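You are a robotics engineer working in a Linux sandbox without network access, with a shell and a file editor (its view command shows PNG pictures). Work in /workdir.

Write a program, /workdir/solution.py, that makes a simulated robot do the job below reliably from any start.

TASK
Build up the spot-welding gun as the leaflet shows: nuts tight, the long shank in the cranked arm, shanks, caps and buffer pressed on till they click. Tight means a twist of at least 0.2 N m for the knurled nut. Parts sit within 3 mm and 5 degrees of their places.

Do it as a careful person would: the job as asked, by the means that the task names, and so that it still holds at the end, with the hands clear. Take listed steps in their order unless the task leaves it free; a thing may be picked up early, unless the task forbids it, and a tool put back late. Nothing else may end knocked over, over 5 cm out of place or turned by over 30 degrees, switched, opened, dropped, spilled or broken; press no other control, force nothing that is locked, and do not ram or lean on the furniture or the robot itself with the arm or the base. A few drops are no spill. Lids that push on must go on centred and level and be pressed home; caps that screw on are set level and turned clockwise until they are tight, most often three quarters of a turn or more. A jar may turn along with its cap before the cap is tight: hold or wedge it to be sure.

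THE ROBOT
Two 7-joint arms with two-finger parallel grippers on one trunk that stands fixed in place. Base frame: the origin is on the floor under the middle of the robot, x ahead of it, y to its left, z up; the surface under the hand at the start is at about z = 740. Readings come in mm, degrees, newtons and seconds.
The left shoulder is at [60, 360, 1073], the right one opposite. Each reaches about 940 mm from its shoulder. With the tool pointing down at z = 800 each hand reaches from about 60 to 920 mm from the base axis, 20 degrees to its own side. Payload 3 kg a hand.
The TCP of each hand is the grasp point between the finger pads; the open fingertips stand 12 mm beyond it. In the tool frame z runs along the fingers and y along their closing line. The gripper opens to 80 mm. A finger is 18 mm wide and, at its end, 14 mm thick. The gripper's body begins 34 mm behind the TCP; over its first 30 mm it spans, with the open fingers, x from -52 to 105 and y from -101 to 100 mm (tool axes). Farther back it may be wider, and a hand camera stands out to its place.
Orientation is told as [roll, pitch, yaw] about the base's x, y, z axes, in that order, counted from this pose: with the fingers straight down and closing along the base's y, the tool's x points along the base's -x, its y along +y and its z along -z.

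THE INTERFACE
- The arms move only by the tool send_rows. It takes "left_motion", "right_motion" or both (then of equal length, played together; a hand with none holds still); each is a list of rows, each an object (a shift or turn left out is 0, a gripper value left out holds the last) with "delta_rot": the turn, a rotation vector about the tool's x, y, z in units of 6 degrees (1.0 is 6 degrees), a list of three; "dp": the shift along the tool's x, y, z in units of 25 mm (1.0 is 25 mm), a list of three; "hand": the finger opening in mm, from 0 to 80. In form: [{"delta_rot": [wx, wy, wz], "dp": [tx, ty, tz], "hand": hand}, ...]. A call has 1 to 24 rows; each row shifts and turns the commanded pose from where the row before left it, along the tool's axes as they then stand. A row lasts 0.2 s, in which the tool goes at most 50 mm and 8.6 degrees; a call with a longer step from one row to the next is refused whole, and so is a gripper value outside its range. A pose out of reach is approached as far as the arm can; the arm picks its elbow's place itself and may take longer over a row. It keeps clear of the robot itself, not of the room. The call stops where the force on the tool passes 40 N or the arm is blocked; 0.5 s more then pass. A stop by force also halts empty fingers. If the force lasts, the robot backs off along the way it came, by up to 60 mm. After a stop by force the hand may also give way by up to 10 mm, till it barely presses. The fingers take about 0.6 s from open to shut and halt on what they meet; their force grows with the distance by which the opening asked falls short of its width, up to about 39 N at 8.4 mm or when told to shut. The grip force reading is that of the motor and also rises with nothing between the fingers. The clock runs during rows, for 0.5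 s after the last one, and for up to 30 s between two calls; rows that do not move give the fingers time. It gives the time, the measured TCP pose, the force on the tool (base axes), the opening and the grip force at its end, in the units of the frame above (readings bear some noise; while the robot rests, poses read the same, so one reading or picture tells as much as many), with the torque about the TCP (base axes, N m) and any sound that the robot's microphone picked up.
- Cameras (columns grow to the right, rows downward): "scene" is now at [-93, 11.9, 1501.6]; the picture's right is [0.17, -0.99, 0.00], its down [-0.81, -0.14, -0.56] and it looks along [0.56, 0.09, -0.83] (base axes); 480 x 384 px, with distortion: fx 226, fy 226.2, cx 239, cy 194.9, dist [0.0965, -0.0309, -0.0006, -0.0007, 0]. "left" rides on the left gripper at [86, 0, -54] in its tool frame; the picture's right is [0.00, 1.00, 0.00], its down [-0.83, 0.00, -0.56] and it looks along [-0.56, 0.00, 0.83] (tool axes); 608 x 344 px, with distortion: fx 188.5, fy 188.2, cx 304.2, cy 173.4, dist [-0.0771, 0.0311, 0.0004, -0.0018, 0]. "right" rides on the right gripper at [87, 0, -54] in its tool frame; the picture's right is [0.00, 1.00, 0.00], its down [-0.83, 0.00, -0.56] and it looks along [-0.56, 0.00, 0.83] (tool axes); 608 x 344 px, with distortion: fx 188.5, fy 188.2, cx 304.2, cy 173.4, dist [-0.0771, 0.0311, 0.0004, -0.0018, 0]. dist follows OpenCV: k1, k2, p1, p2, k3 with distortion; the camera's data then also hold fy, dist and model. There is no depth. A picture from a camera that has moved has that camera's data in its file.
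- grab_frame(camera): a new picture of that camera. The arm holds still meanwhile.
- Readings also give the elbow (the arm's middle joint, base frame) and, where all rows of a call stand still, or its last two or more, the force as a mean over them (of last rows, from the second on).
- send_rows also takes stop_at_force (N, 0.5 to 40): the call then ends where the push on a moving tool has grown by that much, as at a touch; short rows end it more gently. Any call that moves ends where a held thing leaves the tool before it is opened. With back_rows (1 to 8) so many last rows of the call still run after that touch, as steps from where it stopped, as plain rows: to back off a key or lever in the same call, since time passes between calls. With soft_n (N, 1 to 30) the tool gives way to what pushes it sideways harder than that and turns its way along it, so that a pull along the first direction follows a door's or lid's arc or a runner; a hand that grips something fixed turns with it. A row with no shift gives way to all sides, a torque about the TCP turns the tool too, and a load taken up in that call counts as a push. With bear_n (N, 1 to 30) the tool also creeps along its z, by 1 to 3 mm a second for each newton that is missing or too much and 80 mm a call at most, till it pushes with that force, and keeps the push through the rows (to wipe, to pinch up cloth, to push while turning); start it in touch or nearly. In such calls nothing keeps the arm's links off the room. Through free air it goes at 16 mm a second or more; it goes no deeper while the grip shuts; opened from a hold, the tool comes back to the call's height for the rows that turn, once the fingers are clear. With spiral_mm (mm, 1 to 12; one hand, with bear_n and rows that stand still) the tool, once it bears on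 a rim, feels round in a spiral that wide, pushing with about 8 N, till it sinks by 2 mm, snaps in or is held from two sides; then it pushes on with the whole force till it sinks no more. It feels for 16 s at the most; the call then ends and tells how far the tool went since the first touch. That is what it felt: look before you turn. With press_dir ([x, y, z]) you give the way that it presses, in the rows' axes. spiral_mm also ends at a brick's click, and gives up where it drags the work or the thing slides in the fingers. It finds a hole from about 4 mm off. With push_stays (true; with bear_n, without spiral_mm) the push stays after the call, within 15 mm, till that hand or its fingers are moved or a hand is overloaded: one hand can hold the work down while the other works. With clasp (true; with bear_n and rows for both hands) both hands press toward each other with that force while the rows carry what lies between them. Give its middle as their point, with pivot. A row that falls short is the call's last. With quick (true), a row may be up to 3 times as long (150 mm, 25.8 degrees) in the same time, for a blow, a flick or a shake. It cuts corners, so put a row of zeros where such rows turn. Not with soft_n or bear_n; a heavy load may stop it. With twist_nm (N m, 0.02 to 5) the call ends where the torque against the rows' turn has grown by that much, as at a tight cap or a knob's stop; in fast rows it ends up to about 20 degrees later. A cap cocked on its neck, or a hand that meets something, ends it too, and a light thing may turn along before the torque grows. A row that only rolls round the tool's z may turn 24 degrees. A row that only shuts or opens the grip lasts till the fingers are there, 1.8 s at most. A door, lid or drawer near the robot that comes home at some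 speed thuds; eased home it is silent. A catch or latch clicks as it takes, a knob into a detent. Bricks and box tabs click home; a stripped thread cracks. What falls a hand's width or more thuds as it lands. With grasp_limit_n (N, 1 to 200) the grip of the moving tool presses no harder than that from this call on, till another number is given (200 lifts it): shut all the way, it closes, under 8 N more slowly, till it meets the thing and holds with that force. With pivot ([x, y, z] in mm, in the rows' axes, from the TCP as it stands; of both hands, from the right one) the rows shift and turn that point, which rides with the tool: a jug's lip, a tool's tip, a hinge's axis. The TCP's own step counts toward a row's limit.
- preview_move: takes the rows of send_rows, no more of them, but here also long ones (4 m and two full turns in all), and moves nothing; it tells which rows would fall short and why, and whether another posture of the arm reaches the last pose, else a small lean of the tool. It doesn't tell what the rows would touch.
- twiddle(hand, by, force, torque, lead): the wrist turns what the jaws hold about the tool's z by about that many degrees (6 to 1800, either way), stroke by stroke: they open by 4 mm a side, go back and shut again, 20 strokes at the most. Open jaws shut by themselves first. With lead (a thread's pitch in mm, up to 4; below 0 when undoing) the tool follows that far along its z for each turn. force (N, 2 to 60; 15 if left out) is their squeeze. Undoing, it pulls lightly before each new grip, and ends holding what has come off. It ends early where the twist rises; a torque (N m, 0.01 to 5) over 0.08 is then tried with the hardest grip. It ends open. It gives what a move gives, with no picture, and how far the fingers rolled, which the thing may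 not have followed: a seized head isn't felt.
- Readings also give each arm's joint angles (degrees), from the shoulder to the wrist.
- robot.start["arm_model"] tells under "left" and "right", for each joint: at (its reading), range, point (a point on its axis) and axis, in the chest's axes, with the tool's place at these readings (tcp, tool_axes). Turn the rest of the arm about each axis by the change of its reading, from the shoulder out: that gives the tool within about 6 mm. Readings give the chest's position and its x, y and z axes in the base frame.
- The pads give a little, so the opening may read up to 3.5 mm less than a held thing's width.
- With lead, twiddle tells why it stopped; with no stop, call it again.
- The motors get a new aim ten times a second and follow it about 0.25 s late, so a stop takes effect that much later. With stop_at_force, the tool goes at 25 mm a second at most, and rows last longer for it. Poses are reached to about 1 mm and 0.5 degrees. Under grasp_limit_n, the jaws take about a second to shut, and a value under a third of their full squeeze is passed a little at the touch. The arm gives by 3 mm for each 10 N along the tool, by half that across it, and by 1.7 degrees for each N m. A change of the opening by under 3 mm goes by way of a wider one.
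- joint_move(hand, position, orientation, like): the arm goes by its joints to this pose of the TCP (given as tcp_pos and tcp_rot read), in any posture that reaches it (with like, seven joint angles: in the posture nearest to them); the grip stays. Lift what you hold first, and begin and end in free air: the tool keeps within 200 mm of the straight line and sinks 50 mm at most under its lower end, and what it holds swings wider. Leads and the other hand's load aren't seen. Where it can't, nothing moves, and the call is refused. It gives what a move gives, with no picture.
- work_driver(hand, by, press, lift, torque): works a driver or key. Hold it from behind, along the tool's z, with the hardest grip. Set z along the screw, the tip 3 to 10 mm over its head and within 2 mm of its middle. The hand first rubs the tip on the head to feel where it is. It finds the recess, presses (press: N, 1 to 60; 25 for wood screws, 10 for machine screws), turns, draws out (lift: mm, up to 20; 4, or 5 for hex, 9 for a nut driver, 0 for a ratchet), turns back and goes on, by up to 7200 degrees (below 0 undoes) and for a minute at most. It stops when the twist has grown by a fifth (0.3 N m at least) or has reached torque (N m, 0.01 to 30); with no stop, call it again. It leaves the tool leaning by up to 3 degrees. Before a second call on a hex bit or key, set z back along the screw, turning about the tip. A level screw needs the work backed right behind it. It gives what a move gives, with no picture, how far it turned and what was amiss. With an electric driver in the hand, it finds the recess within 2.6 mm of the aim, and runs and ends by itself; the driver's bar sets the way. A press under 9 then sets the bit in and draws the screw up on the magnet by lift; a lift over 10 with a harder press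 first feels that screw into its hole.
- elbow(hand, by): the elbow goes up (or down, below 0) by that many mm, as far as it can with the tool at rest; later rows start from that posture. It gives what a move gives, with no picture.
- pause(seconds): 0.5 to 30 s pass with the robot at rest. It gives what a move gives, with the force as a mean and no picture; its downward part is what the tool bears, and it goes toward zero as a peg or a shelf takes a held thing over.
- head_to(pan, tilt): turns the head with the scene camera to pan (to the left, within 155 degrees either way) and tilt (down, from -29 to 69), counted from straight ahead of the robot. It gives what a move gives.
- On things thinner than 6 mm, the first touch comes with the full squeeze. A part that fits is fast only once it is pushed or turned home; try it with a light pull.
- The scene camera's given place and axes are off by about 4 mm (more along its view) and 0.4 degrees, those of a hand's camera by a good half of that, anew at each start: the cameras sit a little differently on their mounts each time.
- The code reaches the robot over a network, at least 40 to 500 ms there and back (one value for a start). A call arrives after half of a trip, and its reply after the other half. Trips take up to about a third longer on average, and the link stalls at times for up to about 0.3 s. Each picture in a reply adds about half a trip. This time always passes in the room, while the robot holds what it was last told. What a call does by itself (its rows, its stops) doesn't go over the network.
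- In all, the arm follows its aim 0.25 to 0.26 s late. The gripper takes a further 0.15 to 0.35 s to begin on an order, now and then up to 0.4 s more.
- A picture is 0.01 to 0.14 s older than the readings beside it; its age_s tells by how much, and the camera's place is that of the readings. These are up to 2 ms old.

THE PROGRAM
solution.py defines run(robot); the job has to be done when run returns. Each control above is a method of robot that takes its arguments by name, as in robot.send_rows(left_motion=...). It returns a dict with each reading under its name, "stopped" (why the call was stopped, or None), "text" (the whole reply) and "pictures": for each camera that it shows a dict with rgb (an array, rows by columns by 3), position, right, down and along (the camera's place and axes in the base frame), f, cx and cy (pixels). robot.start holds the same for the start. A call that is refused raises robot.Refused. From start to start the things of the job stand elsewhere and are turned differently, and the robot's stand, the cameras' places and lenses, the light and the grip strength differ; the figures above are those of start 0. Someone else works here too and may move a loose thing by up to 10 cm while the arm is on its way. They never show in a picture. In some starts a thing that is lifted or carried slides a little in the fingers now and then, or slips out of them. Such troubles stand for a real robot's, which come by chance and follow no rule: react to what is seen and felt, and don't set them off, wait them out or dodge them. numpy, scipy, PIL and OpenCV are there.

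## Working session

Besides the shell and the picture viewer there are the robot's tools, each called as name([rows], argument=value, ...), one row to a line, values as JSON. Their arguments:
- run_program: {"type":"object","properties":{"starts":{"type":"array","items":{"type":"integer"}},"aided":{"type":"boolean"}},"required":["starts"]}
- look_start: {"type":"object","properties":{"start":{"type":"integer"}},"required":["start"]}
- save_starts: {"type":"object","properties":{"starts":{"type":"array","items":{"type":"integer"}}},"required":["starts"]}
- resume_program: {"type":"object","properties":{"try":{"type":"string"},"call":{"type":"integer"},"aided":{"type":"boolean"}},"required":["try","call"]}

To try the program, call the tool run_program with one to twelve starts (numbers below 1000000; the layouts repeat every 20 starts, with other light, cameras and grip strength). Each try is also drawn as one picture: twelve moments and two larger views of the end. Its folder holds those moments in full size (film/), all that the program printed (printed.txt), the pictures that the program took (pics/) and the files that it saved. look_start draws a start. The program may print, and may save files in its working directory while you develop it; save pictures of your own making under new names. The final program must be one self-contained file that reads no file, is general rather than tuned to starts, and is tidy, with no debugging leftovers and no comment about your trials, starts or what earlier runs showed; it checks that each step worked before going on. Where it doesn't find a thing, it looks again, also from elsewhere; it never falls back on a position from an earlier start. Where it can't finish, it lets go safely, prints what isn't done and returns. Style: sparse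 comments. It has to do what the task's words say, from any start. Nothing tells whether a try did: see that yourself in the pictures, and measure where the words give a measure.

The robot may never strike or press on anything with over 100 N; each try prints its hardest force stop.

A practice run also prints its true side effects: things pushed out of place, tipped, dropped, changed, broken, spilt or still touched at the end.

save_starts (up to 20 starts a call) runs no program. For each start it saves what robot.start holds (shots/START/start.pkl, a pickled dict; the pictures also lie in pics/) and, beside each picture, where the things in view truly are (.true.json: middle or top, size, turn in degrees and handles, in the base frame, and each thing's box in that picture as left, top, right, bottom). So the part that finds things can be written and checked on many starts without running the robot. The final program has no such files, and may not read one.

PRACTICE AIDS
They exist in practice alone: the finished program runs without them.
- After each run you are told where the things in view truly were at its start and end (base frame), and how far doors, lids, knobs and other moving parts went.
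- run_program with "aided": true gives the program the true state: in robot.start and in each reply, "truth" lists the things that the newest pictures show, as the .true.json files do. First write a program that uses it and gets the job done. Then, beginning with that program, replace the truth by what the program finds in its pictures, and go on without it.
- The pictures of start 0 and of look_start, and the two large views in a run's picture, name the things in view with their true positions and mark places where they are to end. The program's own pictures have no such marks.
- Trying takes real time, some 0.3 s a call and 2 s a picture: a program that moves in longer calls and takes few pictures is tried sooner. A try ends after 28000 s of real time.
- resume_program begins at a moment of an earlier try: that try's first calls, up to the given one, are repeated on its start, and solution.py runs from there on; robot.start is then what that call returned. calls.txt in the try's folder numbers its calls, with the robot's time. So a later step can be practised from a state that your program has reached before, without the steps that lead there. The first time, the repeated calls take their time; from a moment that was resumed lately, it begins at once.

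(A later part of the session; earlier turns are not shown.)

```bash
cd /workdir; cat hook.py dev.py lay.py dry.py xh.py tr.py pr.py c3.py replay.py
```

```text
import pickle,time,traceback
np.set_printoptions(precision=1,suppress=True,linewidth=170)
LOG=open('log.txt','w'); T0=time.time()
def log(*a): print(*a,file=LOG,flush=True)
class Spy:
    def __init__(s,r): s.r=r; s.start=r.start; s.Refused=r.Refused; s.n=0; s.pics=0; s.clock=0
    def __getattr__(s,name):
        def f(**k):
            o=getattr(s.r,name)(**k); s.n+=1
            if name!='grab_frame':
                h=k.get('hand') or ('left' if 'left_motion' in k else 'right'); s.clock=o['clock']
                extra={a:str(b)[:130] for a,b in o.items() if not a.startswith(('left','right','chest','head','text','pictures','clock','stops so','truth','stopped in')) and b}
                log(f"  [{s.n}] {h[0]} {name if name!='send_rows' else len(k[h+'_motion'])} {({a:b for a,b in k.items() if 'motion' not in a and a not in('hand','press_dir')}) or ''} t{o['clock']} {o[h+'_tcp_pos']} r{o[h+'_tcp_rot']} F{o[h+'_force']} M{o[h+'_moment']} gap {o[h+'_finger_gap']} gf {o[h+'_gripper_force']} q{[round(q) for q in o[h+'_joint angles']]} {extra or ''}".replace(', ',' '))
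            else: s.last=o['pictures'][k['camera']]
            if name=='grab_frame' and k['camera']=='scene': pickle.dump(s.last,open(f'scene{s.n}.pkl','wb'))
            return o
        return f
_look=Arm.look
def look(self):
    v=_look(self); r=self.robot; r.pics+=1; v.number=r.pics; log(f'  [{r.n}] pic {r.pics} {self.name}')
    pic=dict(r.last); pic['rgb']=cv2.imencode('.png',np.asarray(pic['rgb'],np.uint8))[1]
    pickle.dump(dict(pic=pic,arm=self.name,tool=v.tool,gap=self.gap,mount=self.mount,bias=self.bias.copy(),balance=self.balance),open(f'p{r.pics:03d}.pkl','wb'))
    return v
Arm.look=look
_survey=Job.survey
def dump(job,name): pickle.dump(dict(gun=job.bench.gun,tray=job.bench.tray,leaflet=job.bench.leaflet,outline=job.bench.outline.points,parts=[(p.name,p.pose,getattr(p,'quality',0),p.fitted) for p in job.bench.parts],arms={a.name:(a.mount,a.bias,a.balance) for a in job.arms}),open(name,'wb'))
def survey(self):
    o=_survey(self); dump(self,'survey.pkl'); return o
Job.survey=survey
_run=run
def run(robot):
    r=Spy(robot)
    try: _run(r)
    except Exception: log(traceback.format_exc()); print(traceback.format_exc()[-600:])
import glob as _g,pickle,json,sys,time
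for _f in sorted(_g.glob('/workdir/src/[a-y]_*.py')): exec(compile(open(_f).read(),_f,'exec'))
from tl import load,save,sheet,zoom,gam,pk,grid
np.set_printoptions(precision=2,suppress=True,linewidth=170)
def overlay(view,items,s=4,box=None,others=(),g=0.7,pad=14):
    pts=[]
    for shape,T in items:
        idx=seen_edges(view,shape,T,others,5000); pts.append(view.project(apply(T,shape.P[idx])))
    allp=np.vstack(pts)
    if box is None:
        if not len(allp): return np.zeros((10,10,3),np.uint8)
        box=np.r_[np.maximum(allp.min(0)-pad,0),np.minimum(allp.max(0)+pad,view.size)].astype(int)
    im=gam(zoom(np.clip(view.img,0,255).astype(np.uint8),s,list(box)),g)
    for k,uv in enumerate(pts):
        for p in (uv-box[:2]+.5)*s-.5: cv2.circle(im,(int(p[0]*8),int(p[1]*8)),8,[(0,255,0),(0,255,255),(255,0,255),(255,255,0)][k%4],-1,cv2.LINE_AA,3)
    return im
def lastrun(): return sorted(_g.glob('/workdir/runs/*'))[-1].split('/')[-1]
def kept(run,i):
    tag,d,gap,items=pk(run,i); v=View.__new__(View); v.__dict__.update(d); v.img=v.img.astype(np.float32)
    v.masks=[(hand_shape(round(gap)+1),v.tool)]; return tag,v,items
def show(run,ids=None,cols=4,s=3,box=(224,130,384,290),name='v/a.png'):
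    ids=ids or range(1,1+len(_g.glob(f'/workdir/runs/{run}/p[0-9]*.pkl'))); ims=[];lab=[]
    for i in ids:
        tag,v,items=kept(run,i); ims.append(overlay(v,[(SHAPES[n],T) for n,T in items],s,np.array(box))); lab.append(f'{i} {tag}')
    sheet(ims,cols,name,lab)
class FakeArm:
    def __init__(s,n): s.name=n; s.mount=np.eye(4); s.bias=np.zeros(3); s.balance=None
def rec(run,i,raw=False):
    d=pickle.load(open(f'/workdir/runs/{run}/p{i:03d}.pkl','rb')); pic=dict(d['pic']); pic['rgb']=cv2.imdecode(pic['rgb'],1)
    pic['position']=np.array(pic['position'])+d['bias']
    v=View(pic,d['mount']); v.tool=d['tool']; v.gap=d['gap']; v.masks=[(hand_shape(round(d['gap'])+1),v.tool)]; v.hand=d['arm']; v.balance=d['balance']; v.number=i
    return v
def npics(run): return len(_g.glob(f'/workdir/runs/{run}/p[0-9]*.pkl'))
from tr import *
exec(open('xh.py').read())
FIX=pickle.load(open('fix.pkl','rb'))
def layout(s):
    class Fake: start=pickle.load(open(f'shots/{s}/start.pkl','rb')); Refused=Exception
    r,L,R=setup(Fake); g,tr,lf=FIX[s]
    G=at(496+50*round((g[0,3]-496)/50),90+50*round((g[1,3]-93)/50),740,-90); d=shift(G[:3,3]-g[:3,3])
    b=Bench(G,d@tr,d@lf); b.parts=[Part(n,T) for n,T in truth(s)]
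    for p in b.parts:
        if abs(p.pose[2,2])<0.99: p.pose=shift(0,0,740-p.floor)@p.pose
        if p.name=='washer': b.tray=shift(p.pose[:3,3]*(1,1,0)-apply(b.tray,(-67,66,0))*(1,1,0))@b.tray
    for n,x,y,k in (('short shank',-72.5,-82.4,-1),('long shank',-25,-31,1),('cap',24,-70.3,-1),('cap',71.5,-50,1)):
        b.parts.append(Part(n,b.tray@shift(x,y,16.3)@turn(X,90*k)))
    return b,L,R
from lay import *
import glob
def bench_for(s):
    b,L,R=layout(s); gx,gy=b.gun[:2,3]
    f=glob.glob(f'runs/*_start{s}/survey.pkl')
    if f:
        d=pickle.load(open(f[-1],'rb'))
        if len(d['parts'])==20:
            b=Bench(d['gun'],d['tray'],d['leaflet']); b.parts=[Part(n,T) for n,T,_,_ in d['parts']]
    b.outline=Solid(box(gx-276,gx+430,gy-620,gy+660,0,2000),edges=False)
    return b,(L,R)
def desc(g): return '%s%d/%d'%(g.arm.name[0].upper(),np.degrees(np.arcsin(g.tool[2,0])),np.degrees(np.arcsin(g.tool[2,1])))
def dry(s,upto=20,loud=False):
    b,arms=bench_for(s); o=[]; t=time.time()
    for k,st in enumerate(STEPS[:upto]):
        target=host_pose(b,st)@st.seat
        for tries in range(5):
            ps=[p for p in b.parts if p.name==st.name and not p.fitted]; t1=time.time()
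            c,a=choose(b,arms,ps,target); dt=time.time()-t1; slow=' %.0fs'%dt if dt>5 else ''
            if a is None or c==np.inf: o.append(f'**{k} {st.name} FAIL**'); p=ps[0]; break
            if a[0]=='fit':
                p=a[1].part
                if c>6.5 or loud: o.append(f'{k} {st.name} {c:.1f} {desc(a[1])}{slow}')
                break
            if a[0]=='relay':
                g=a[1]; p=g.part; c2,T,rest=best_set_down(b,arms,g,g.held,target,lambda:onward_cost(b,arms,p,target)); p.pose=rest
                o.append(f'{k} {st.name} relay {c:.1f} {desc(g)} t{angle_between(T[:3,2],Z):.0f}{slow}')
            else:
                p=a[1]; p.pose=a[4]@p.pose; o.append(f'{k} {st.name} drag {c:.1f} {a[2].name[0]} {a[4][:2,3].round().astype(int).tolist()}{slow}')
        else: o.append('**LOOP**')
        p.pose=target; p.fitted=True
    print(s,'%.0fs'%(time.time()-t),' | '.join(o),flush=True); return b,arms
if __name__=='__main__':
    for s in sys.argv[1:]: dry(int(s))

import pickle,time
np.set_printoptions(precision=2,suppress=True,linewidth=170)
class Spy:
    def __init__(s,r): s.r=r; s.start=r.start; s.Refused=r.Refused; s.n=0; s.loud=False
    def __getattr__(s,name):
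        def f(**k):
            o=getattr(s.r,name)(**k); s.n+=1
            if name!='grab_frame':
                h=k.get('hand') or ('left' if 'left_motion' in k else 'right')
                extra={a:str(b)[:150] for a,b in o.items() if not a.startswith(('left','right','chest','head','text','pictures','clock','stops so','truth')) and b}
                if s.loud or extra: print(f"  [{s.n}] {name} {({a:b for a,b in k.items() if 'motion' not in a and a not in('hand','press_dir')})} t{o['clock']} {o[h+'_tcp_pos']} r{o[h+'_tcp_rot']} F{o[h+'_force']} M{o[h+'_moment']} gap {o[h+'_finger_gap']} gf {o[h+'_gripper_force']} {extra or ''}".replace(', ',' '))
            return o
        return f
CAL={'left':[1.02,-0.1,-2.04,-0.17,0.09,0.13],'right':[2.21,4.08,-4.75,-0.06,-0.02,0.04]}
OFF={'left':(85.26,-0.25,-54.87),'right':(87.02,0.23,-54.46)}
G0=shift(495.7,89.7,739.6)@turn(Z,-89.95)
P0=[('straight arm',265.9,142.7,740,-83),('clamp plate',352,302,740,-92),('washer',599,-163,755,0),('cranked arm',401.7,529.1,740,-139),('large bush',502,-93,740,0),('sleeve',337,-248,740,0),('side plate',331,111,740,-83),('small bush',601,-211,748,0),('pin',274,-68,740,0),('shunt',448.5,406.8,740,166),('nut',248,62,740,0),('nut',275,-273,740,0),('nut',268,-182,740,0),('nut',373,-184,740,0),('nut',331,12,740,0),('buffer',395,-393,740,0)]
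def bench0():
    b=Bench(G0,at(536.6,-232.8,740,-86.5),at(631,152,740,-91.2)); b.parts=[Part(p[0],at(*p[1:])) for p in P0]
    for n,x,y,s in (('short shank',-72.5,-82.4,-1),('long shank',-25,-31,1),('cap',24,-70.3,-1),('cap',71.5,-50,1)):
        b.parts.append(Part(n,b.tray@shift(x,y,16.3)@turn(X,90*s)))
    return b
def setup(robot):
    r=Spy(robot); L,R=Arm(r,'left'),Arm(r,'right')
    for a in (L,R):
        a.mount=twist(CAL[a.name]); T=shift(OFF[a.name]); T[:3,:3]=np.array([[0,1,0],[-.8274,0,-.5616],[-.5616,0,.8274]]).T
        a.offsets=[inv(T)]*8
    return r,L,R
NP=[0]
def keep(view,tag,items):
    NP[0]+=1; d=dict(view.__dict__); d.pop('arm'); d.pop('masks'); d['img']=d['img'].astype(np.float16)
    pickle.dump((tag,d,view.arm.gap,items),open(f'p{NP[0]:03d}.pkl','wb'))
STEPS=[('straight arm',at(-6,-100,35),46),('clamp plate',at(-6,-100,55),26),('nut',at(-6,-100,65),16),('buffer',at(*PEG,34.5),13),('washer',at(0,0,30),56),('sleeve',at(64,0,30),56),('cranked arm',at(0,0,35),51),('large bush',at(0,0,35),51),('small bush',at(*LINK,45),10),('pin',at(*LINK,31),28),('side plate',at(32,0,60),26),('nut',at(0,0,70),16),('nut',at(64,0,70),16),('shunt',at(38,-54,55),20),('nut',at(38,-54,59),16),('nut',at(*CRANK_STUD,59),16),
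('short shank',shift(-173,-88-15.3,45)@turn(X,-90),15.3),('long shank',shift(-173,24+15.3,45)@turn(X,90),15.3),('cap',shift(-173,-88+14.6,45)@turn(X,-90),7.5),('cap',shift(-173,24-28.6,45)@turn(X,90),7.5)]
from dev import *
TN={'straight copper arm':'straight arm','black clamp plate':'clamp plate','thrust washer':'washer','cranked moving arm':'cranked arm','large pivot bush':'large bush','spacer sleeve':'sleeve','green side plate':'side plate','small link bush':'small bush','link pin':'pin','braided copper shunt':'shunt','knurled nut':'nut','rubber buffer':'buffer'}
def tpose(t):
    n=TN[t['name']]; return n,shift(t['centre'])@turn(Z,t['yaw'])@turn(Y,t['tilt'])@shift(-SHAPES[n].centre)
def truth(s): return [tpose(t) for t in json.load(open(f'shots/{s}/pics/000_scene.true.json'))['things'] if t['name'] in TN]
import sys,re,glob
run=sys.argv[1]; f=glob.glob(f'runs/{run}*/printed.txt')[0]
t=open(f).read()
t=re.sub(r"'stopped in row[^:]*': (\"[^\"]*\"|'[^']*')","",t); t=re.sub(r"the force on the tool changed by as much as was asked[^\"]*","touch",t); t=t.replace("; the commanded pose is now the measured one","")
L=[l[:260] for l in t.split('\n') if l.strip()]
a,b=(int(sys.argv[2]),int(sys.argv[3])) if len(sys.argv)>2 else (0,None)
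print('\n'.join(L[a:b]))
from tr import *
import glob
for f in sorted(sum([glob.glob(f'runs/{a}*/survey.pkl') for a in sys.argv[1:]],[])):
    d=pickle.load(open(f,'rb')); s=int(f.split('start')[1].split('/')[0]); tru=truth(s%20); o=[]; miss=list(KIT)
    for n,T,q,_ in d['parts']:
        miss.remove(n); c=apply(T,SHAPES[n].centre)
        e=min([(norm(c-apply(U,SHAPES[m].centre)),angle_between(U[:3,2],Z)) for m,U in tru if m==n]+[(999,0)]); tl=angle_between(T[:3,2],Z)
        if 'shank' in n or n=='cap':
            l=inv(d['tray'])@T; k=np.array([(-73,-82,90),(-26,-31,-90),(71,-50,-90),(24,-70,90)])-(*l[:2,3],heading(l[:3,2]))
            if q<0.62 or np.abs(k).max(1).min()>3: o.append('%s %.2f %s y%d'%(n[:5],q,l[:3,3].round().astype(int),round(heading(l[:3,2]))))
        elif (e[0]>2.2 and e[0]<999) or q<0.62 or (e[0]<999 and abs(tl-e[1])>3): o.append('%s %.2f e%.1f t%d/%d'%(n,q,e[0],tl,e[1]))
    print(s,d['gun'][:3,3].round(1),d['arms']['left'][1].round(1),'MISS' if miss else '',miss or '',' | '.join(o))
"replays the survey of a recorded try through the present code"
from tr import *
import glob,dev
class Rep:
    Refused=Exception
    def __init__(s,run):
        s.run=run; s.k=int(run.split('start')[1]); s.start=pickle.load(open(f'shots/{s.k%20}/start.pkl','rb')); s.i=0
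    def send_rows(s,**k): return {**s.start,'stopped':None}
    def elbow(s,**k): return s.send_rows()
    def grab_frame(s,camera): return {'pictures':{'scene':pickle.load(open(glob.glob(f'runs/{s.run}/scene*.pkl')[0],'rb'))}}
def tour(self,arm,looks):
    r=self.robot; out=[]
    for i in range(1,min(npics(r.run),r.n)+1):
        d=pickle.load(open(f'runs/{r.run}/p{i:03d}.pkl','rb'))
        if d['arm']==arm.name: v=rec(r.run,i); v.arm=arm; out.append(v)
    return out
Job.tour=tour
for run in sys.argv[1:]:
    r=Rep(run); r.n=20; j=Job(r); j.survey(); b=j.bench
    pickle.dump(dict(gun=b.gun,tray=b.tray,leaflet=b.leaflet,outline=b.outline.points,parts=[(p.name,p.pose,getattr(p,'quality',0),p.fitted) for p in b.parts],arms={a.name:(a.mount,a.bias,a.balance) for a in j.arms}),open(f'runs/{run}/survey.pkl','wb'))
```

```bash
cd /workdir; cat x6.py; cat plot.py; ls runs start0/pics shots | head -80
```

```text
def travel(b,a,goal,gap,load=None,held=None):
    a.send(route(b,a,goal,gap,load,held),None if load else gap)
def park(b,a): travel(b,a,tool_pose((330,520*a.side,1000),-20*a.side),30)
def refit(v,p,T,d,others=()):
    rnd=p.name in ROUND and abs(T[2,2])>0.9
    return fit([v],p.shape,T,(d,d,0,0,0,0 if rnd else d),(6,4,3,2,1.5,1.5) if d>2 else (2,1.5,1.5),others)
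def take(r,b,g):
    a,p=g.arm,g.part; r.loud=False
    travel(b,a,shift(0,0,45)@g.tool,g.opening)
    v=a.look(); P=refit(v,p,p.pose,3); sc=edge_score([v],p.shape,P); keep(v,'hover',[(p.name,P)])
    print(p.name,g.key[:3],'seen off',(P-p.pose)[:3,3],'%.2f %d'%sc,'q',a.joints.round())
    if sc[0]<0.4:
        best=max(((edge_score([v],p.shape,Q)[0],Q) for Q in (refit(v,p,shift(x,y,0)@p.pose,5) for x in range(-100,101,12) for y in range(-100,101,12) if v.sees(p.centre[None]+(x,y,0),border=15)[0])),key=lambda o:o[0])
        P=best[1]; print('  searched',best[0],P[:3,3]); p.pose=P; return None
    tool=P@inv(p.pose)@g.tool; p.pose=P
    a.line(shift(0,0,7)@tool); a.settle(shift(0,0,7)@tool,0.8); a.line(shift(0,0,-7)@a.aim,stop_at_force=6); a.grip(0)
    v=a.look(); P=refit(v,p,P,2); keep(v,'grasp',[(p.name,P)])
    if p.name in ROUND: P=spun_to(P,v.tool[:3,1])
    H=inv(v.tool)@P
    print(' grasped %.2f %d'%edge_score([v],p.shape,P),'gap',a.gap,'off',(H@inv(g.held))[:3,3],rotvec(H@inv(g.held)),'F',a.force)
    return H
def bring(r,b,g,H,tool,target,lift):
    a,p=g.arm,g.part; ax=target[:3,2]; rnd=p.name in ROUND
    Q=tool@g.held; drop=(Q-target)[:3,3]@ax; Q=shift(-drop*ax)@Q
    if abs(ax[2])<0.5: travel(b,a,shift(0,0,30)@shift((lift+4)*ax)@Q@inv(H),g.width,p,H); a.line(shift(0,0,-30)@a.aim,15)
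    else: travel(b,a,shift((lift+8)*ax)@Q@inv(H),g.width,p,H)
    print('  load F',a.force,'M',a.reply[a.name+'_moment'],'q',a.joints.round())
    v=a.look(); oth=[(p.shape,v.tool@H)]+[(q.shape,q.pose) for q in b.parts if q.fitted]
    Gs=fit([v],GUN,b.gun,(1,1,0,0,0,0),(2,1.5,1.5),oth)
    P=refit(v,p,v.tool@H,1); P6=fit([v],p.shape,v.tool@H,(1,1,1,2,2,0 if rnd else 1),(2,1.5,1.5)); keep(v,'carry',[(p.name,P)])
    print(' carried: gun off',(Gs-b.gun)[:2,3],'%.2f %d'%edge_score([v],GUN,Gs,oth),'moved',(P-v.tool@H)[:2,3],'6dof',(P6-v.tool@H)[:3,3],rotvec(P6@inv(v.tool@H)),'%.2f %d'%edge_score([v],p.shape,P))
    H=inv(v.tool)@P; goal=shift((Gs-b.gun)[:3,3])@Q@inv(H)
    a.line(shift((lift+2)*ax)@goal); a.settle(shift((lift+2)*ax)@goal); print(' settled',(a.pose-goal)[:3,3],'drop',drop)
    return goal,H,drop
def do(r,b,arms,k,mode=0):
    n,T,lift=STEPS[k]; target=b.gun@T; ax=target[:3,2]
    for _ in range(3):
        ps=[p for p in b.parts if p.name==n and not p.fitted]
        c,g,tool=min([plan_direct(b,arms,p,target) for p in ps[:1]],key=lambda p:p[0]); a=g.arm
        for o in arms:
            if o is not a and o.aim[1,3]*o.side<450: park(b,o)
        H=take(r,b,g)
        if H is not None: break
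    goal,H,drop=bring(r,b,g,H,tool,target,lift); r.loud=True
    depth=lambda:print('  depth',(a.pose-goal)[:3,3])
    end=shift(-(lift+3-drop)*ax)@a.aim; a.line(end,8,stop_at_force=5); depth()
    if (a.pose-goal)[:3,3]@ax>(11 if n=='nut' else drop+2.5):
        v=a.look(); keep(v,'stuck',[(n,v.tool@H)])
        a.send([a.aim]*3,bear_n=25 if k==3 or k>15 else 8,spiral_mm=3,press_dir=(-ax@a.aim[:3,:3]).tolist()); print(a.reply['text'][:300].split('clock')[0]); depth()
    v=a.look(); keep(v,'in',[(n,v.tool@H)])
    if n=='nut': screw(r,b,a,g.part,target)
    r.loud=False
    a.grip(g.width+8); a.line(shift(0,0,35)@a.aim); v=a.look(); keep(v,'end',[(n,target)])
    P=fit([v],g.part.shape,target,(0,0,4,0,0,0)); print('  end z off',(P-target)[2,3].round(1),'%.2f %d'%edge_score([v],g.part.shape,P),'call',r.n)
    g.part.pose=target; g.part.fitted=True

def screw(r,b,a,part,target):
    around=b.obstacles(target[:3,3],300,part); rise=8.7; turned=0; r.loud=False
    a.grip(34)
    az=a.polar(target)[1]-45*a.side; yaws=az+np.arange(-140,141,5)
    for k in range(25):
        best=None
        for bite in (9,6.5,4.5):
            z=max(rise-1,0)+14.6-bite+12
            ok=[around.clearance(hand_bulk(34),tool_pose(target[:3,3]+(0,0,z),y))>1.5 for y in yaws]
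            runs=[list(g) for o,g in itertools.groupby(range(len(ok)),ok.__getitem__) if o]
            if runs:
                run=max(runs,key=len)
                if best is None or len(run)>1.5*len(best[0]): best=run,z,bite
        run,z,bite=best; hi,lo=yaws[run[-1]],yaws[run[0]]; p=target[:3,3]+(0,0,z+1)
        def roll(y0,y1,**o):
            n=int(abs(y1-y0)/23)+1; base=a.aim; return a.send([base@turn(Z,-(y1-y0)*(i+1)/n) for i in range(n)],**o)
        now=a.polar(a.aim)[2]
        if k==0 or not lo-3<now<hi+3:
            a.line(tool_pose(p+(0,0,14),now)); roll(now,hi); a.line(tool_pose(p,hi)); a.settle(tool_pose(p,hi),0.6)
        else: roll(now,hi); a.line(tool_pose(p,hi))
        a.send([a.aim,shift(0,0,-1)@a.aim],21)
        free=roll(hi,lo,twist_nm=0.15); d=hi-a.polar(a.pose)[2]; turned+=d; rise=8.7-turned/360*1.25
        print('  stroke',k,bite,'%.0f of %.0f sum %.0f'%(d,hi-lo,turned),'t',a.reply['clock'],'F',a.force,'M',a.reply[a.name+'_moment'],'gap',a.gap,a.reply[a.name+'_gripper_force'],(a.pose[:3,3]-p))
        if not free:
            r.loud=True
            if a.polar(a.pose)[2]-lo<30: a.grip(34); roll(a.polar(a.aim)[2],hi)
            a.grip(0); base=a.aim; a.send([base@turn(Z,2.0*(i+1)) for i in range(15)],twist_nm=0.35); r.loud=False
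            return
        a.send([a.aim],34)
def drag(r,b,a,p,d):
    tool=tool_pose(apply(p.pose,(0,0,9.8+13.5)),heading(p.pose[:3,0])+90,-12)
    print('drag room',b.obstacles(p.centre,300,p).clearance(hand_bulk(10),tool))
    travel(b,a,shift(0,0,10)@tool,10); r.loud=True
    a.line(shift(0,0,-14)@a.aim,8,stop_at_force=4)
    a.line(shift(d)@a.aim,8,bear_n=6); a.line(shift(0,0,40)@a.aim); p.pose=shift(d)@p.pose
def run(robot):
    r,L,R=setup(robot); b=bench0()
    for n,T,_ in STEPS[:7]:
        p=[p for p in b.parts if p.name==n and not p.fitted][0]; p.pose=b.gun@T; p.fitted=True
    for k in range(7,20):
        if k==10: park(b,L); drag(r,b,R,b.parts[6],(-65,0,0))
        do(r,b,(L,R),k)
from lay import *
def draw(b,s=0.55,x0=120,x1=1000,y0=-620,y1=820,extra=()):
    im=np.full((int((x1-x0)*s),int((y1-y0)*s),3),60,np.uint8)
    px=lambda P:np.c_[(y1-P[:,1])*s,(x1-P[:,0])*s].round().astype(np.int32)
    col={'steel':(130,130,130),'white':(220,220,220),'copper':(220,120,60),'brown':(150,90,40),'brass':(230,210,60),'red':(255,0,0),'green':(0,200,0),'black':(0,0,0),'grey':(170,170,255),'silver':(200,230,230),None:(90,90,90)}
    items=[(apply(T,so.points),so.paint) for sh,T in list(b.things())+list(extra) for so in sh.solids]
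    for P,c in sorted(items,key=lambda o:o[0][:,2].max()): cv2.fillConvexPoly(im,cv2.convexHull(px(P)),col[c])
    for y in (360,-360):
        c=px(np.array([[60,y]]))[0]; cv2.circle(im,tuple(map(int,c)),int(780*s),(0,100,100),1); cv2.circle(im,tuple(map(int,c)),int(300*s),(0,100,100),1)
    return im
if __name__=='__main__':
    sheet([draw(layout(s)[0],0.33) for s in range(20)],4,'v/a.png',range(20))
    for s in range(20):
        b=layout(s)[0]; C=np.array([p.centre for p in b.parts]); print(s,b.gun[:2,3],b.tray[:2,3],C.min(0)[:2],C.max(0)[:2],[(p.name,round(float(angle_between(p.pose[:3,2],Z))),p.centre.round()) for p in b.parts[:16] if p.pose[2,2]<0.999 or (p.floor>742 and p.name!='washer')])
runs:
002_start5
003_start0
004_start0
005_start0
006_start0
007_start0
008_start0
009_start0
009_start2
009_start5
009_start7
010_start1
010_start10
010_start11
010_start3
010_start4
010_start6
010_start8
010_start9

shots:
0
1
10
11
12
13
14
15
16
17
18
19
2
3
4
5
6
7
8
9

start0/pics:
000_left.json
000_left.png
000_right.json
000_right.png
000_scene.json
000_scene.png
```

View /workdir/start0/pics/000_scene.png

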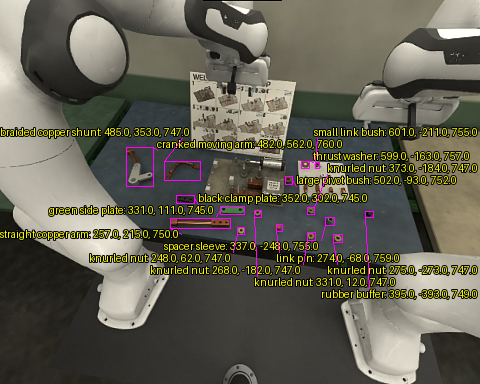

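```bash
cd /workdir; ls v | head -50; ls runs/008_start0 | head -80; python pr.py 008 0 140
```

```text
009_start2.png
009_start7.png
a.png
b.png
c.png
leaf0.png
leaf1.png
leaf2.png
m0.png
m1.png
calls.txt
film.png
p001.pkl
p002.pkl
p003.pkl
p004.pkl
p005.pkl
p006.pkl
p007.pkl
p008.pkl
p009.pkl
p010.pkl
p011.pkl
p012.pkl
p013.pkl
p014.pkl
p015.pkl
p016.pkl
p017.pkl
p018.pkl
p019.pkl
p020.pkl
p021.pkl
p022.pkl
p023.pkl
p024.pkl
p025.pkl
p026.pkl
p027.pkl
p028.pkl
p029.pkl
p030.pkl
p031.pkl
p032.pkl
p033.pkl
p034.pkl
p035.pkl
p036.pkl
p037.pkl
p038.pkl
p039.pkl
p040.pkl
p041.pkl
p042.pkl
p043.pkl
p044.pkl
p045.pkl
p046.pkl
p047.pkl
p048.pkl
p049.pkl
p050.pkl
p051.pkl
p052.pkl
p053.pkl
p054.pkl
p055.pkl
p056.pkl
p057.pkl
p058.pkl
p059.pkl
p060.pkl
p061.pkl
p062.pkl
p063.pkl
p064.pkl
p065.pkl
p066.pkl
p067.pkl
p068.pkl
p069.pkl
p070.pkl
p071.pkl
printed.txt
solution.py
large bush ('left', 0, 10) seen off [-0.08 -0.91  0.  ] 0.66 110 q [164. -89. -91. 104. -88.  98.   5.]
  [12] send_rows {'stop_at_force': 6} t198.7 [487.2 -64.1 826.4] r[-0.9 9.0 -81.6] F[0.6 -1.0 -0.2] M[0.01 0.0 -0.01] gap 43.9 gf 0.1 {'stopped': "stopped in row 1 (left hand): touch" }
 grasped 0.68 85 gap 0.0 off [-41.   12.   50.7] [-0.94  1.04 -0.16] F [ 0.1  0.  -1. ]
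  load F [ 0.  -0.5 -0.1] M [-0.03, -0.01, 0.03] q [132. -76. -87. 128. -69.  89.  49.]
 carried: gun off [ 0.06 -0.42] 0.70 500 moved [-0.32 -0.09] 6dof [-0.34 -0.03 -0.28] [ 0.04 -0.38  0.  ] 0.21 85
 settled [ 0.19 -0.27 52.87] drop 3.0
  [21] send_rows {'stop_at_force': 5} t212.1 [464.2 95.2 862.5] r[-1.0 8.9 -30.3] F[0.8 0.7 -0.5] M[0.01 0.04 -0.01] gap 0.0 gf 30.1 
  depth [ 0.69 -0.17  1.37]
  end z off -1.3 0.21 109 call 25
small bush ('right', 0, 0) seen off [-0.37  0.01  0.  ] 0.79 67 q [ 29.  28. -13. 124.  13.  29. -69.]
 grasped 0.63 66 gap 18.4 off [-0.5   0.32  0.19] [ 0.05  0.54 -0.  ] F [ 0.1  0.  -0.3]
  load F [ 0.4  0.7 -0.4] M [-0.03, -0.03, 0.0] q [ 55.  40. -14. 101.  14.  40. -12.]
 carried: gun off [-0.53  1.02] 0.62 494 moved [0.15 0.25] 6dof [0.08 0.17 0.19] [ 0.41 -0.57  0.  ] 0.71 66
 settled [ 0.3   0.15 12.41] drop 3.0
  [37] send_rows {'stop_at_force': 5} t234.5 [556.8 82.0 807.0] r[0.0 -1.0 45.3] F[0.3 -0.2 0.0] M[-0.02 0.0 0.0] gap 18.4 gf 38.7 
  depth [-0.1   0.05  2.21]
  end z off -0.9 0.33 68 call 41
pin ('left', 0, 0) seen off [-0.42 -0.31  0.  ] 0.72 72 q [ 163.  -66. -103.  134.  -80.   65.   37.]
 grasped 0.58 62 gap 16.5 off [ 0.81 -0.05 -0.09] [-0.27 -0.09 -0.  ] F [ 0.1 -0.6  0.1]
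  load F [0.1 0.4 0. ] M [0.03, 0.02, -0.04] q [ 140.  -73. -101.  116.  -79.   73.   42.]
 carried: gun off [ 0.17 -1.2 ] 0.53 430 moved [-0.04 -0.11] 6dof [-0.02  0.   -0.37] [0.52 0.13 0.  ] 0.59 62
 settled [ 0.16  0.29 29.59] drop 1.0
  [53] send_rows {'stop_at_force': 5} t261.4 [557.8 80.1 831.4] r[-0.2 0.1 -30.3] F[-0.5 0.7 -0.2] M[-0.05 0.0 0.01] gap 16.7 gf 39.1 {'stopped': "stopped in row 3 (left hand): touch" }
  depth [-0.84 -0.21 19.89]
  [55] send_rows {'bear_n': 8 'spiral_mm': 3} t270.7 [557.6 83.5 812.8] r[-1.1 -0.4 -30.6] F[-1.1 -1.2 0.8] M[-0.02 0.05 -0.01] gap 16.7 gf 39.2 {'stopped': 'stopped in row 3 (left hand): it sank and bears again or is held from two sides' 'the left tool went s
  depth [-1.04  3.19  1.29]
  end z off 0.7 0.55 74 call 59
drag room 4.7314300537109375
  [63] send_rows {'stop_at_force': 4} t286.2 [333.3 112.6 763.9] r[0.2 -11.9 6.7] F[0.2 -0.3 -0.1] M[0.02 0.02 0.0] gap 9.0 gf 0.0 {'stopped': "stopped in row 3 (right hand): touch" }
  [64] send_rows {'bear_n': 6} t288.9 [271.5 112.9 763.8] r[0.2 -12.1 6.6] F[3.1 -0.6 8.2] M[-0.15 -0.03 0.08] gap 9.1 gf 0.4 
  [65] send_rows {} t290.1 [269.9 111.3 799.2] r[0.4 -12.0 6.8] F[0.0 0.8 -0.6] M[-0.04 0.0 0.0] gap 9.0 gf 0.1 
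side plate ('right', 0, 0) seen off [1.65 0.61 0.  ] 0.79 194 q [ 41.  27.  22. 133. -25.  24. -13.]
 grasped 0.60 192 gap 31.8 off [ 1.04  0.42 -0.45] [0.02 0.24 0.07] F [ 0.6 -0.8  0.7]
  load F [ 0.7 -0.3 -1.5] M [0.0, 0.01, -0.01] q [ 23.  30.  21. 116. -17.  36. -36.]
 carried: gun off [-1.03  0.96] 0.77 276 moved [-0.02 -0.  ] 6dof [-0.05  0.01  0.33] [ 0.52 -0.01  0.12] 0.64 192
 settled [-0.64  0.29 28.55] drop 0.0
  [82] send_rows {'stop_at_force': 5} t311.2 [496.0 59.3 817.1] r[0.0 -0.5 90.3] F[0.3 -0.7 -0.1] M[0.0 0.0 -0.15] gap 31.8 gf 39.5 {'stopped': "stopped in row 5 (right hand): touch" }
  depth [ 0.86 -0.41  4.95]
  [84] send_rows {'bear_n': 8 'spiral_mm': 3} t321.1 [496.1 59.1 782.3] r[-0.1 -0.6 90.4] F[-0.3 0.4 1.3] M[0.09 -0.01 -0.06] gap 31.8 gf 39.2 {'stopped': 'stopped in row 3 (right hand): it sank and bears again or is held from two sides' 'the right tool went s
  depth [  0.96  -0.61 -29.85]
  end z off 0.8 0.12 194 call 88
nut ('left', 0, 0) seen off [-0.22 -0.2   0.  ] 0.61 99 q [74. 42. -3. 99.  4. 39. -6.]
 grasped 0.50 93 gap 24.3 off [ 0.41 -1.27 -0.81] [-0.17 -0.05 -0.  ] F [ 1.1  0.5 -1. ]
  load F [-0.6  0.  -0.6] M [0.04, -0.02, 0.02] q [ 28.  16.   3. 135.  -2.  29.   2.]
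 carried: gun off [ 0.35 -0.76] 0.55 500 moved [ 0.25 -0.01] 6dof [ 0.11 -0.05  0.08] [-0.21 -0.91  0.  ] 0.46 93
 settled [ 0.01 -0.13 17.71] drop 0.0
  [102] send_rows {'stop_at_force': 5} t354.7 [496.4 89.7 833.2] r[0.0 0.1 -30.4] F[-0.2 -0.2 0.0] M[0.04 -0.07 0.03] gap 24.3 gf 39.0 {'stopped': "stopped in row 4 (left hand): touch" }
  depth [-0.39 -0.13  8.41]
  stroke 0 9 280 of 280 sum 280 t 364.9 F [1.3 0.4 0.1] M [0.0, -0.04, -0.02] gap 25.2 18.9 [ 0.6  0.4 -1.8]
  stroke 1 9 280 of 280 sum 560 t 375.2 F [ 0.   3.1 -0.3] M [0.0, -0.03, -0.02] gap 24.9 18.2 [-0.4   0.6  -1.13]
  stroke 2 9 280 of 280 sum 840 t 385.7 F [ 4.9  0.7 -0.1] M [0.05, 0.03, 0.01] gap 24.6 14.9 [ 0.3   0.3  -1.46]
  stroke 3 9 280 of 280 sum 1120 t 396.8 F [3.1 2.5 0.1] M [-0.01, 0.05, 0.04] gap 24.9 18.4 [ 0.6   0.2  -2.08]
  stroke 4 9 280 of 280 sum 1400 t 407.2 F [3.  0.1 0.4] M [0.12, -0.1, 0.01] gap 25.3 18.1 [ 0.6   0.3  -1.91]
  stroke 5 9 280 of 280 sum 1680 t 418.4 F [3.5 2.2 0.6] M [0.02, 0.02, -0.03] gap 25.0 18.4 [ 0.2   0.4  -1.94]
  stroke 6 9 280 of 280 sum 1960 t 429.2 F [ 5.3  0.7 -0.1] M [0.01, -0.04, -0.02] gap 24.6 15.0 [ 0.7   0.2  -1.77]
  [144] send_rows {'twist_nm': 0.15} t439.1 [495.8 89.9 827.9] r[-0.1 0.1 -124.9] F[0.0 2.0 -0.6] M[-0.02 -0.01 0.07] gap 24.5 gf 13.5 {'stopped': 'stopped in row 11 (left hand): the torque grew by the amount asked' }
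  stroke 7 9 188 of 280 sum 2148 t 439.1 F [ 0.   2.  -0.6] M [-0.02, -0.01, 0.07] gap 24.5 13.5 [ 0.1   0.2  -1.19]
  [145] send_rows {} t440.1 [495.8 89.9 827.9] r[0.0 0.1 -124.9] F[-0.1 1.0 0.2] M[-0.01 0.0 0.01] gap 24.0 gf 37.7 
  [146] send_rows {'twist_nm': 0.35} t442.8 [495.8 90.1 827.9] r[0.0 0.1 -134.6] F[0.2 1.3 -0.2] M[0.0 0.0 -0.12] gap 24.0 gf 38.6 {'stopped': 'stopped in row 7 (left hand): the torque grew by the amount asked' }
  end z off 0.8 0.73 99 call 149
nut ('left', 0, 0) seen off [-0.09  0.06  0.  ] 0.63 99 q [ 47.  33.  21. 118. -22.  32.   9.]
 grasped 0.39 104 gap 24.7 off [ 1.43 -0.07  1.01] [-0.08 -0.19 -0.  ] F [0.  0.5 0.5]
  load F [-0.2  0.1  0.1] M [0.0, -0.02, -0.02] q [ 24.  21.  13. 127.  -9.  33.  -0.]
 carried: gun off [ 0.06 -0.52] 0.61 405 moved [ 0.63 -0.  ] 6dof [ 0.58 -0.14  0.19] [-0.88 -0.01  0.  ] 0.49 104
 settled [-0.35  0.07 18.3 ] drop 0.0
  [164] send_rows {'stop_at_force': 5} t464.5 [496.0 24.7 841.1] r[0.1 0.3 -44.5] F[0.2 0.4 -0.1] M[-0.01 0.03 0.02] gap 25.0 gf 39.0 {'stopped': "stopped in row 3 (left hand): touch" }
  depth [-0.25  0.47 14.5 ]
  [166] send_rows {'bear_n': 8 'spiral_mm': 3} t471.1 [496.3 25.9 834.8] r[0.0 0.5 -44.7] F[-1.3 1.0 1.1] M[0.04 0.03 0.01] gap 25.0 gf 39.1 {'stopped': 'stopped in row 3 (left hand): it sank and bears again or is held from two sides' 'the left tool went since
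  depth [0.05 1.67 8.2 ]
  stroke 0 9 280 of 280 sum 280 t 481.2 F [0.6 2.3 0.5] M [0.02, -0.02, -0.03] gap 24.5 14.8 [ 0.64 -0.1  -0.5 ]
  stroke 1 9 280 of 280 sum 560 t 492.0 F [0.5 4.5 0.7] M [0.03, 0.02, 0.02] gap 24.9 14.9 [ 0.44  0.1  -1.33]
  stroke 2 9 280 of 280 sum 840 t 502.8 F [-1.5  3.4  1.2] M [0.03, 0.06, -0.04] gap 25.0 17.2 [ 0.44  0.1  -1.06]
  stroke 3 9 280 of 280 sum 1121 t 514.0 F [-1.   4.2  0.3] M [0.08, -0.01, -0.02] gap 25.3 19.0 [ 0.44  0.2  -1.18]
  stroke 4 9 280 of 280 sum 1401 t 524.9 F [-1.5  4.3  0. ] M [0.0, 0.01, -0.01] gap 25.1 18.3 [ 0.24  0.6  -1.31]
  stroke 5 9 280 of 280 sum 1681 t 536.3 F [-0.9  3.9  4.3] M [0.05, 0.02, -0.03] gap 24.8 15.1 [ 0.04  0.4  -0.73]
  stroke 6 9 280 of 280 sum 1961 t 547.5 F [0.6 1.8 0.4] M [-0.04, 0.05, -0.08] gap 24.2 13.6 [ 0.04  0.7  -1.16]
  [208] send_rows {'twist_nm': 0.15} t557.3 [495.6 25.8 827.7] r[-0.1 0.0 -126.6] F[-0.9 1.6 -0.3] M[-0.06 -0.02 0.01] gap 25.0 gf 19.7 {'stopped': 'stopped in row 10 (left hand): the torque grew by the amount asked' }
  stroke 7 9 184 of 280 sum 2145 t 557.3 F [-0.9  1.6 -0.3] M [-0.06, -0.02, 0.01] gap 25.0 19.7 [-0.16  0.1  -1.39]
  [209] send_rows {} t558.5 [495.6 25.9 827.7] r[0.0 0.0 -126.6] F[0.3 -0.6 0.6] M[0.04 -0.03 0.02] gap 24.9 gf 38.0 
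  [210] send_rows {'twist_nm': 0.35} t562.0 [495.6 26.0 827.7] r[0.0 0.0 -139.7] F[0.5 0.2 0.0] M[0.04 0.0 -0.18] gap 24.9 gf 38.0 {'stopped': 'stopped in row 9 (left hand): the torque grew by the amount asked' }
  end z off 1.1 0.73 99 call 213
shunt ('left', 2, 10) seen off [ 0.28 -0.44  0.  ] 0.65 384 q [-10.  20.   9. 139. -32.  25. -54.]
 grasped 0.24 326 gap 14.7 off [-0.21 -0.47  0.32] [0.13 0.12 0.36] F [ 0.  -0.8 -1.1]
  load F [-0.1  0.  -1.8] M [0.09, -0.02, 0.0] q [  7.  14.  18. 141.   5.  33.  43.]
 carried: gun off [ 0.56 -0.57] 0.64 500 moved [ 0.05 -0.03] 6dof [ 0.13 -0.   -0.13] [-0.08 -0.09  0.04] 0.29 326
 settled [-0.23 -0.13 22.5 ] drop 0.0
  [228] send_rows {'stop_at_force': 5} t585.7 [464.0 146.0 809.1] r[0.2 10.0 22.1] F[-0.6 -0.7 -0.3] M[-0.08 0.02 -0.04] gap 14.6 gf 39.4 
  depth [0.27 0.07 0.3 ]
  end z off 0.0 0.20 352 call 232
nut ('left', 0, 0) seen off [-0.37 -0.3   0.  ] 0.71 99 q [ 34.  41.  28. 107. -29.  39.  19.]
 grasped 0.50 96 gap 24.3 off [ 0.15 -0.5  -0.24] [ 0.26 -0.1   0.  ] F [ 0.7  0.  -0.9]
  load F [-0.3 -0.7  1.9] M [-0.01, 0.04, 0.03] q [  3.  19.  33. 138. -23.  28. -19.]
 carried: gun off [-0.07 -0.7 ] 0.56 357 moved [ 0.05 -0.6 ] 6dof [ 0.05 -0.49 -0.05] [ 0.95  0.96 -0.  ] 0.53 96
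 settled [-2.54  0.16 14.74] drop 0.0
  [249] send_rows {'stop_at_force': 5} t610.5 [439.3 52.0 827.8] r[0.5 -0.2 -74.9] F[0.0 1.1 -1.0] M[-0.02 -0.02 0.02] gap 24.0 gf 38.9 {'stopped': "stopped in row 2 (left hand): touch" }
  depth [-2.84  0.46 13.44]
  [251] send_rows {'bear_n': 8 'spiral_mm': 3} t615.1 [442.3 50.0 819.3] r[0.6 -0.2 -74.9] F[0.1 -0.5 -0.2] M[0.0 0.02 0.01] gap 24.0 gf 39.0 {'stopped': 'stopped in row 3 (left hand): it sank and bears again or is held from two sides' 'the left tool went sinc
  depth [ 0.16 -1.54  4.94]
  stroke 0 9 280 of 280 sum 280 t 626.7 F [2.  0.8 2.3] M [0.04, -0.09, 0.0] gap 25.2 18.7 [ 0.37  0.25 -1.4 ]
  stroke 1 9 280 of 280 sum 560 t 637.4 F [2.5 0.1 0.3] M [0.0, 0.02, -0.05] gap 25.2 19.1 [ 0.97 -0.05 -0.83]
  stroke 2 6.5 280 of 280 sum 840 t 648.0 F [2.1 2.  4.5] M [0.1, -0.03, 0.03] gap 24.1 13.3 [ 0.07  0.75 -0.15]
  stroke 3 6.5 280 of 280 sum 1121 t 659.1 F [-0.1  3.1  0.7] M [0.0, 0.03, -0.03] gap 24.4 14.2 [ 0.17  0.75 -0.88]
  stroke 4 6.5 280 of 280 sum 1401 t 669.9 F [2.7 0.1 0. ] M [0.04, -0.05, -0.02] gap 24.6 18.0 [ 0.27  0.55 -1.11]
  stroke 5 4.5 280 of 280 sum 1681 t 680.9 F [ 2.6 -0.5 -0.3] M [0.02, -0.08, 0.02] gap 24.8 16.8 [ 0.27  0.45 -1.04]
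  stroke 6 4.5 280 of 280 sum 1962 t 691.5 F [2.7 0.2 0.4] M [0.05, -0.05, 0.0] gap 25.7 16.6 [ 0.67  0.15 -0.76]
  stroke 7 9 70 of 70 sum 2032 t 701.1 F [-1.2  3.2  0.6] M [0.01, -0.01, -0.04] gap 24.9 18.6 [ 0.17  0.35 -0.69]
  stroke 8 9 70 of 70 sum 2102 t 708.1 F [-1.1 -0.2  2.1] M [0.02, -0.06, 0.0] gap 24.5 14.0 [ 0.17  0.55 -0.64]
  [306] send_rows {'twist_nm': 0.15} t715.2 [441.7 52.0 817.3] r[0.1 0.1 -103.0] F[1.9 -2.1 -0.2] M[-0.02 -0.01 -0.05] gap 24.4 gf 15.0 {'stopped': 'stopped in row 4 (left hand): the torque grew by the amount asked' }
  stroke 9 9 49 of 70 sum 2151 t 715.2 F [ 1.9 -2.1 -0.2] M [-0.02, -0.01, -0.05] gap 24.4 15.0 [-0.03  0.35 -0.3 ]
  [307] send_rows {} t716.5 [441.7 52.1 817.3] r[0.1 0.1 -102.8] F[0.0 0.5 0.0] M[0.01 0.02 0.03] gap 34.6 gf 0.1 
  [308] send_rows {} t717.7 [441.7 51.7 817.4] r[-0.2 0.0 -53.4] F[-0.9 -0.1 0.1] M[-0.01 0.02 -0.01] gap 34.6 gf 0.0 
  [309] send_rows {} t719.1 [442.4 51.6 817.4] r[-0.1 0.0 -53.6] F[1.8 1.6 1.1] M[0.05 0.0 0.02] gap 25.2 gf 39.0 
  [310] send_rows {'twist_nm': 0.35} t723.6 [442.1 52.1 817.4] r[0.0 0.0 -77.0] F[1.0 -0.7 0.1] M[0.04 -0.01 -0.11] gap 24.2 gf 39.2 {'stopped': 'stopped in row 14 (left hand): the torque grew by the amount asked' }
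  end z off 1.4 0.60 99 call 313
nut ('left', 0, 20) seen off [ 0.33 -0.41  0.  ] 0.77 99 q [  9.  23.  41. 144. -77.  33. -46.]
 grasped 0.53 99 gap 25.2 off [-0.21 -0.52  0.41] [0.07 0.2  0.03] F [-0.4 -0.3  0.6]
  load F [-0.6 -0.4 -0.6] M [0.0, 0.0, 0.02] q [ -3.  27.  26. 120.  -5.  54.  26.]
 carried: gun off [ 0.3  -0.95] 0.65 451 moved [ 0.17 -0.14] 6dof [ 0.09 -0.1  -0.39] [ 0.13  1.36 -0.  ] 0.56 92
 settled [ 0.33  0.07 18.11] drop 0.0
  [329] send_rows {'stop_at_force': 5} t752.3 [529.2 149.3 813.8] r[0.1 19.9 0.3] F[-0.1 0.2 -0.7] M[-0.01 -0.02 0.03] gap 25.2 gf 38.8 
  depth [-0.57  0.37 -0.89]
  stroke 0 9 280 of 280 sum 280 t 765.4 F [-0.1  0.3  0.2] M [-0.03, 0.0, 0.01] gap 20.9 0.1 [-1.45 -0.03 -1.5 ]
  stroke 1 9 280 of 280 sum 560 t 776.0 F [ 0.4 -0.2  0.5] M [0.03, -0.02, 0.01] gap 21.1 0.1 [-1.35  1.07 -0.73]
  stroke 2 6.5 280 of 280 sum 840 t 786.4 F [-0.3  0.8  0.3] M [0.01, -0.01, 0.01] gap 20.9 0.2 [-1.35  0.97 -0.86]
  stroke 3 6.5 280 of 280 sum 1120 t 796.9 F [ 0.4 -0.6  0.8] M [0.03, -0.01, 0.02] gap 21.0 0.1 [-1.85  1.77 -1.08]
  stroke 4 6.5 280 of 280 sum 1400 t 807.3 F [-0.2 -0.2  0.4] M [0.02, -0.04, 0.02] gap 20.9 0.2 [-1.25  1.17 -0.51]
  stroke 5 4.5 280 of 280 sum 1680 t 817.5 F [ 0.2 -1.2  0.7] M [0.01, 0.0, 0.0] gap 21.0 0.1 [-0.35  0.77 -1.24]
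  stroke 6 4.5 280 of 280 sum 1960 t 828.0 F [-0.7 -0.1  0.1] M [-0.01, 0.02, 0.05] gap 21.0 0.0 [-0.15  1.47 -1.37]
  stroke 7 9 70 of 70 sum 2030 t 839.8 F [ 0.6  0.5 -0.6] M [-0.01, 0.0, 0.06] gap 21.0 0.0 [-0.35 -0.13 -1.19]
  stroke 8 9 70 of 70 sum 2100 t 846.5 F [ 0.3  0.1 -0.9] M [0.02, 0.03, 0.03] gap 20.9 0.0 [-0.85  0.97 -1.35]
  stroke 9 9 70 of 70 sum 2170 t 853.3 F [-0.5  0.1 -0.2] M [0.01, -0.01, -0.01] gap 21.1 0.0 [-0.85  1.17 -1.01]
  stroke 10 9 70 of 70 sum 2240 t 859.9 F [ 0.  -0.4  1. ] M [-0.02, -0.01, 0.03] gap 21.1 0.1 [-0.95  1.47 -1.06]
  stroke 11 9 70 of 70 sum 2310 t 866.6 F [0.4 0.2 0.5] M [-0.01, 0.01, 0.04] gap 20.8 0.1 [-1.45  1.47 -0.6 ]
  stroke 12 9 70 of 70 sum 2380 t 873.2 F [-0.6  0.8 -1.6] M [-0.06, 0.0, 0.01] gap 20.9 0.0 [-0.65  0.77 -1.  ]
  stroke 13 9 70 of 70 sum 2450 t 879.9 F [ 0.5  0.1 -0.3] M [-0.01, 0.01, 0.01] gap 20.9 0.1 [-1.25  1.37 -1.9 ]
  stroke 14 9 70 of 70 sum 2519 t 886.7 F [-0.3 -0.8  0.3] M [0.02, -0.04, -0.03] gap 21.0 0.0 [-0.85  1.07 -2.1 ]
  stroke 15 9 70 of 70 sum 2590 t 893.7 F [ 0.1 -0.4 -0.2] M [0.01, -0.02, -0.01] gap 20.9 0.0 [-0.85  0.37 -1.5 ]
  stroke 16 9 70 of 70 sum 2659 t 900.7 F [-0.2 -0.8 -0.5] M [0.04, -0.01, 0.0] gap 21.0 0.0 [-0.95  0.77 -1.  ]
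  stroke 17 9 70 of 70 sum 2729 t 907.5 F [ 0.5 -0.5 -0.8] M [0.0, -0.01, 0.0] gap 20.7 0.1 [-0.75  1.37 -1.3 ]
  stroke 18 9 70 of 70 sum 2799 t 914.6 F [-0.3 -1.  -0.3] M [0.0, 0.02, -0.05] gap 21.0 0.0 [-0.85  0.67 -0.8 ]
```

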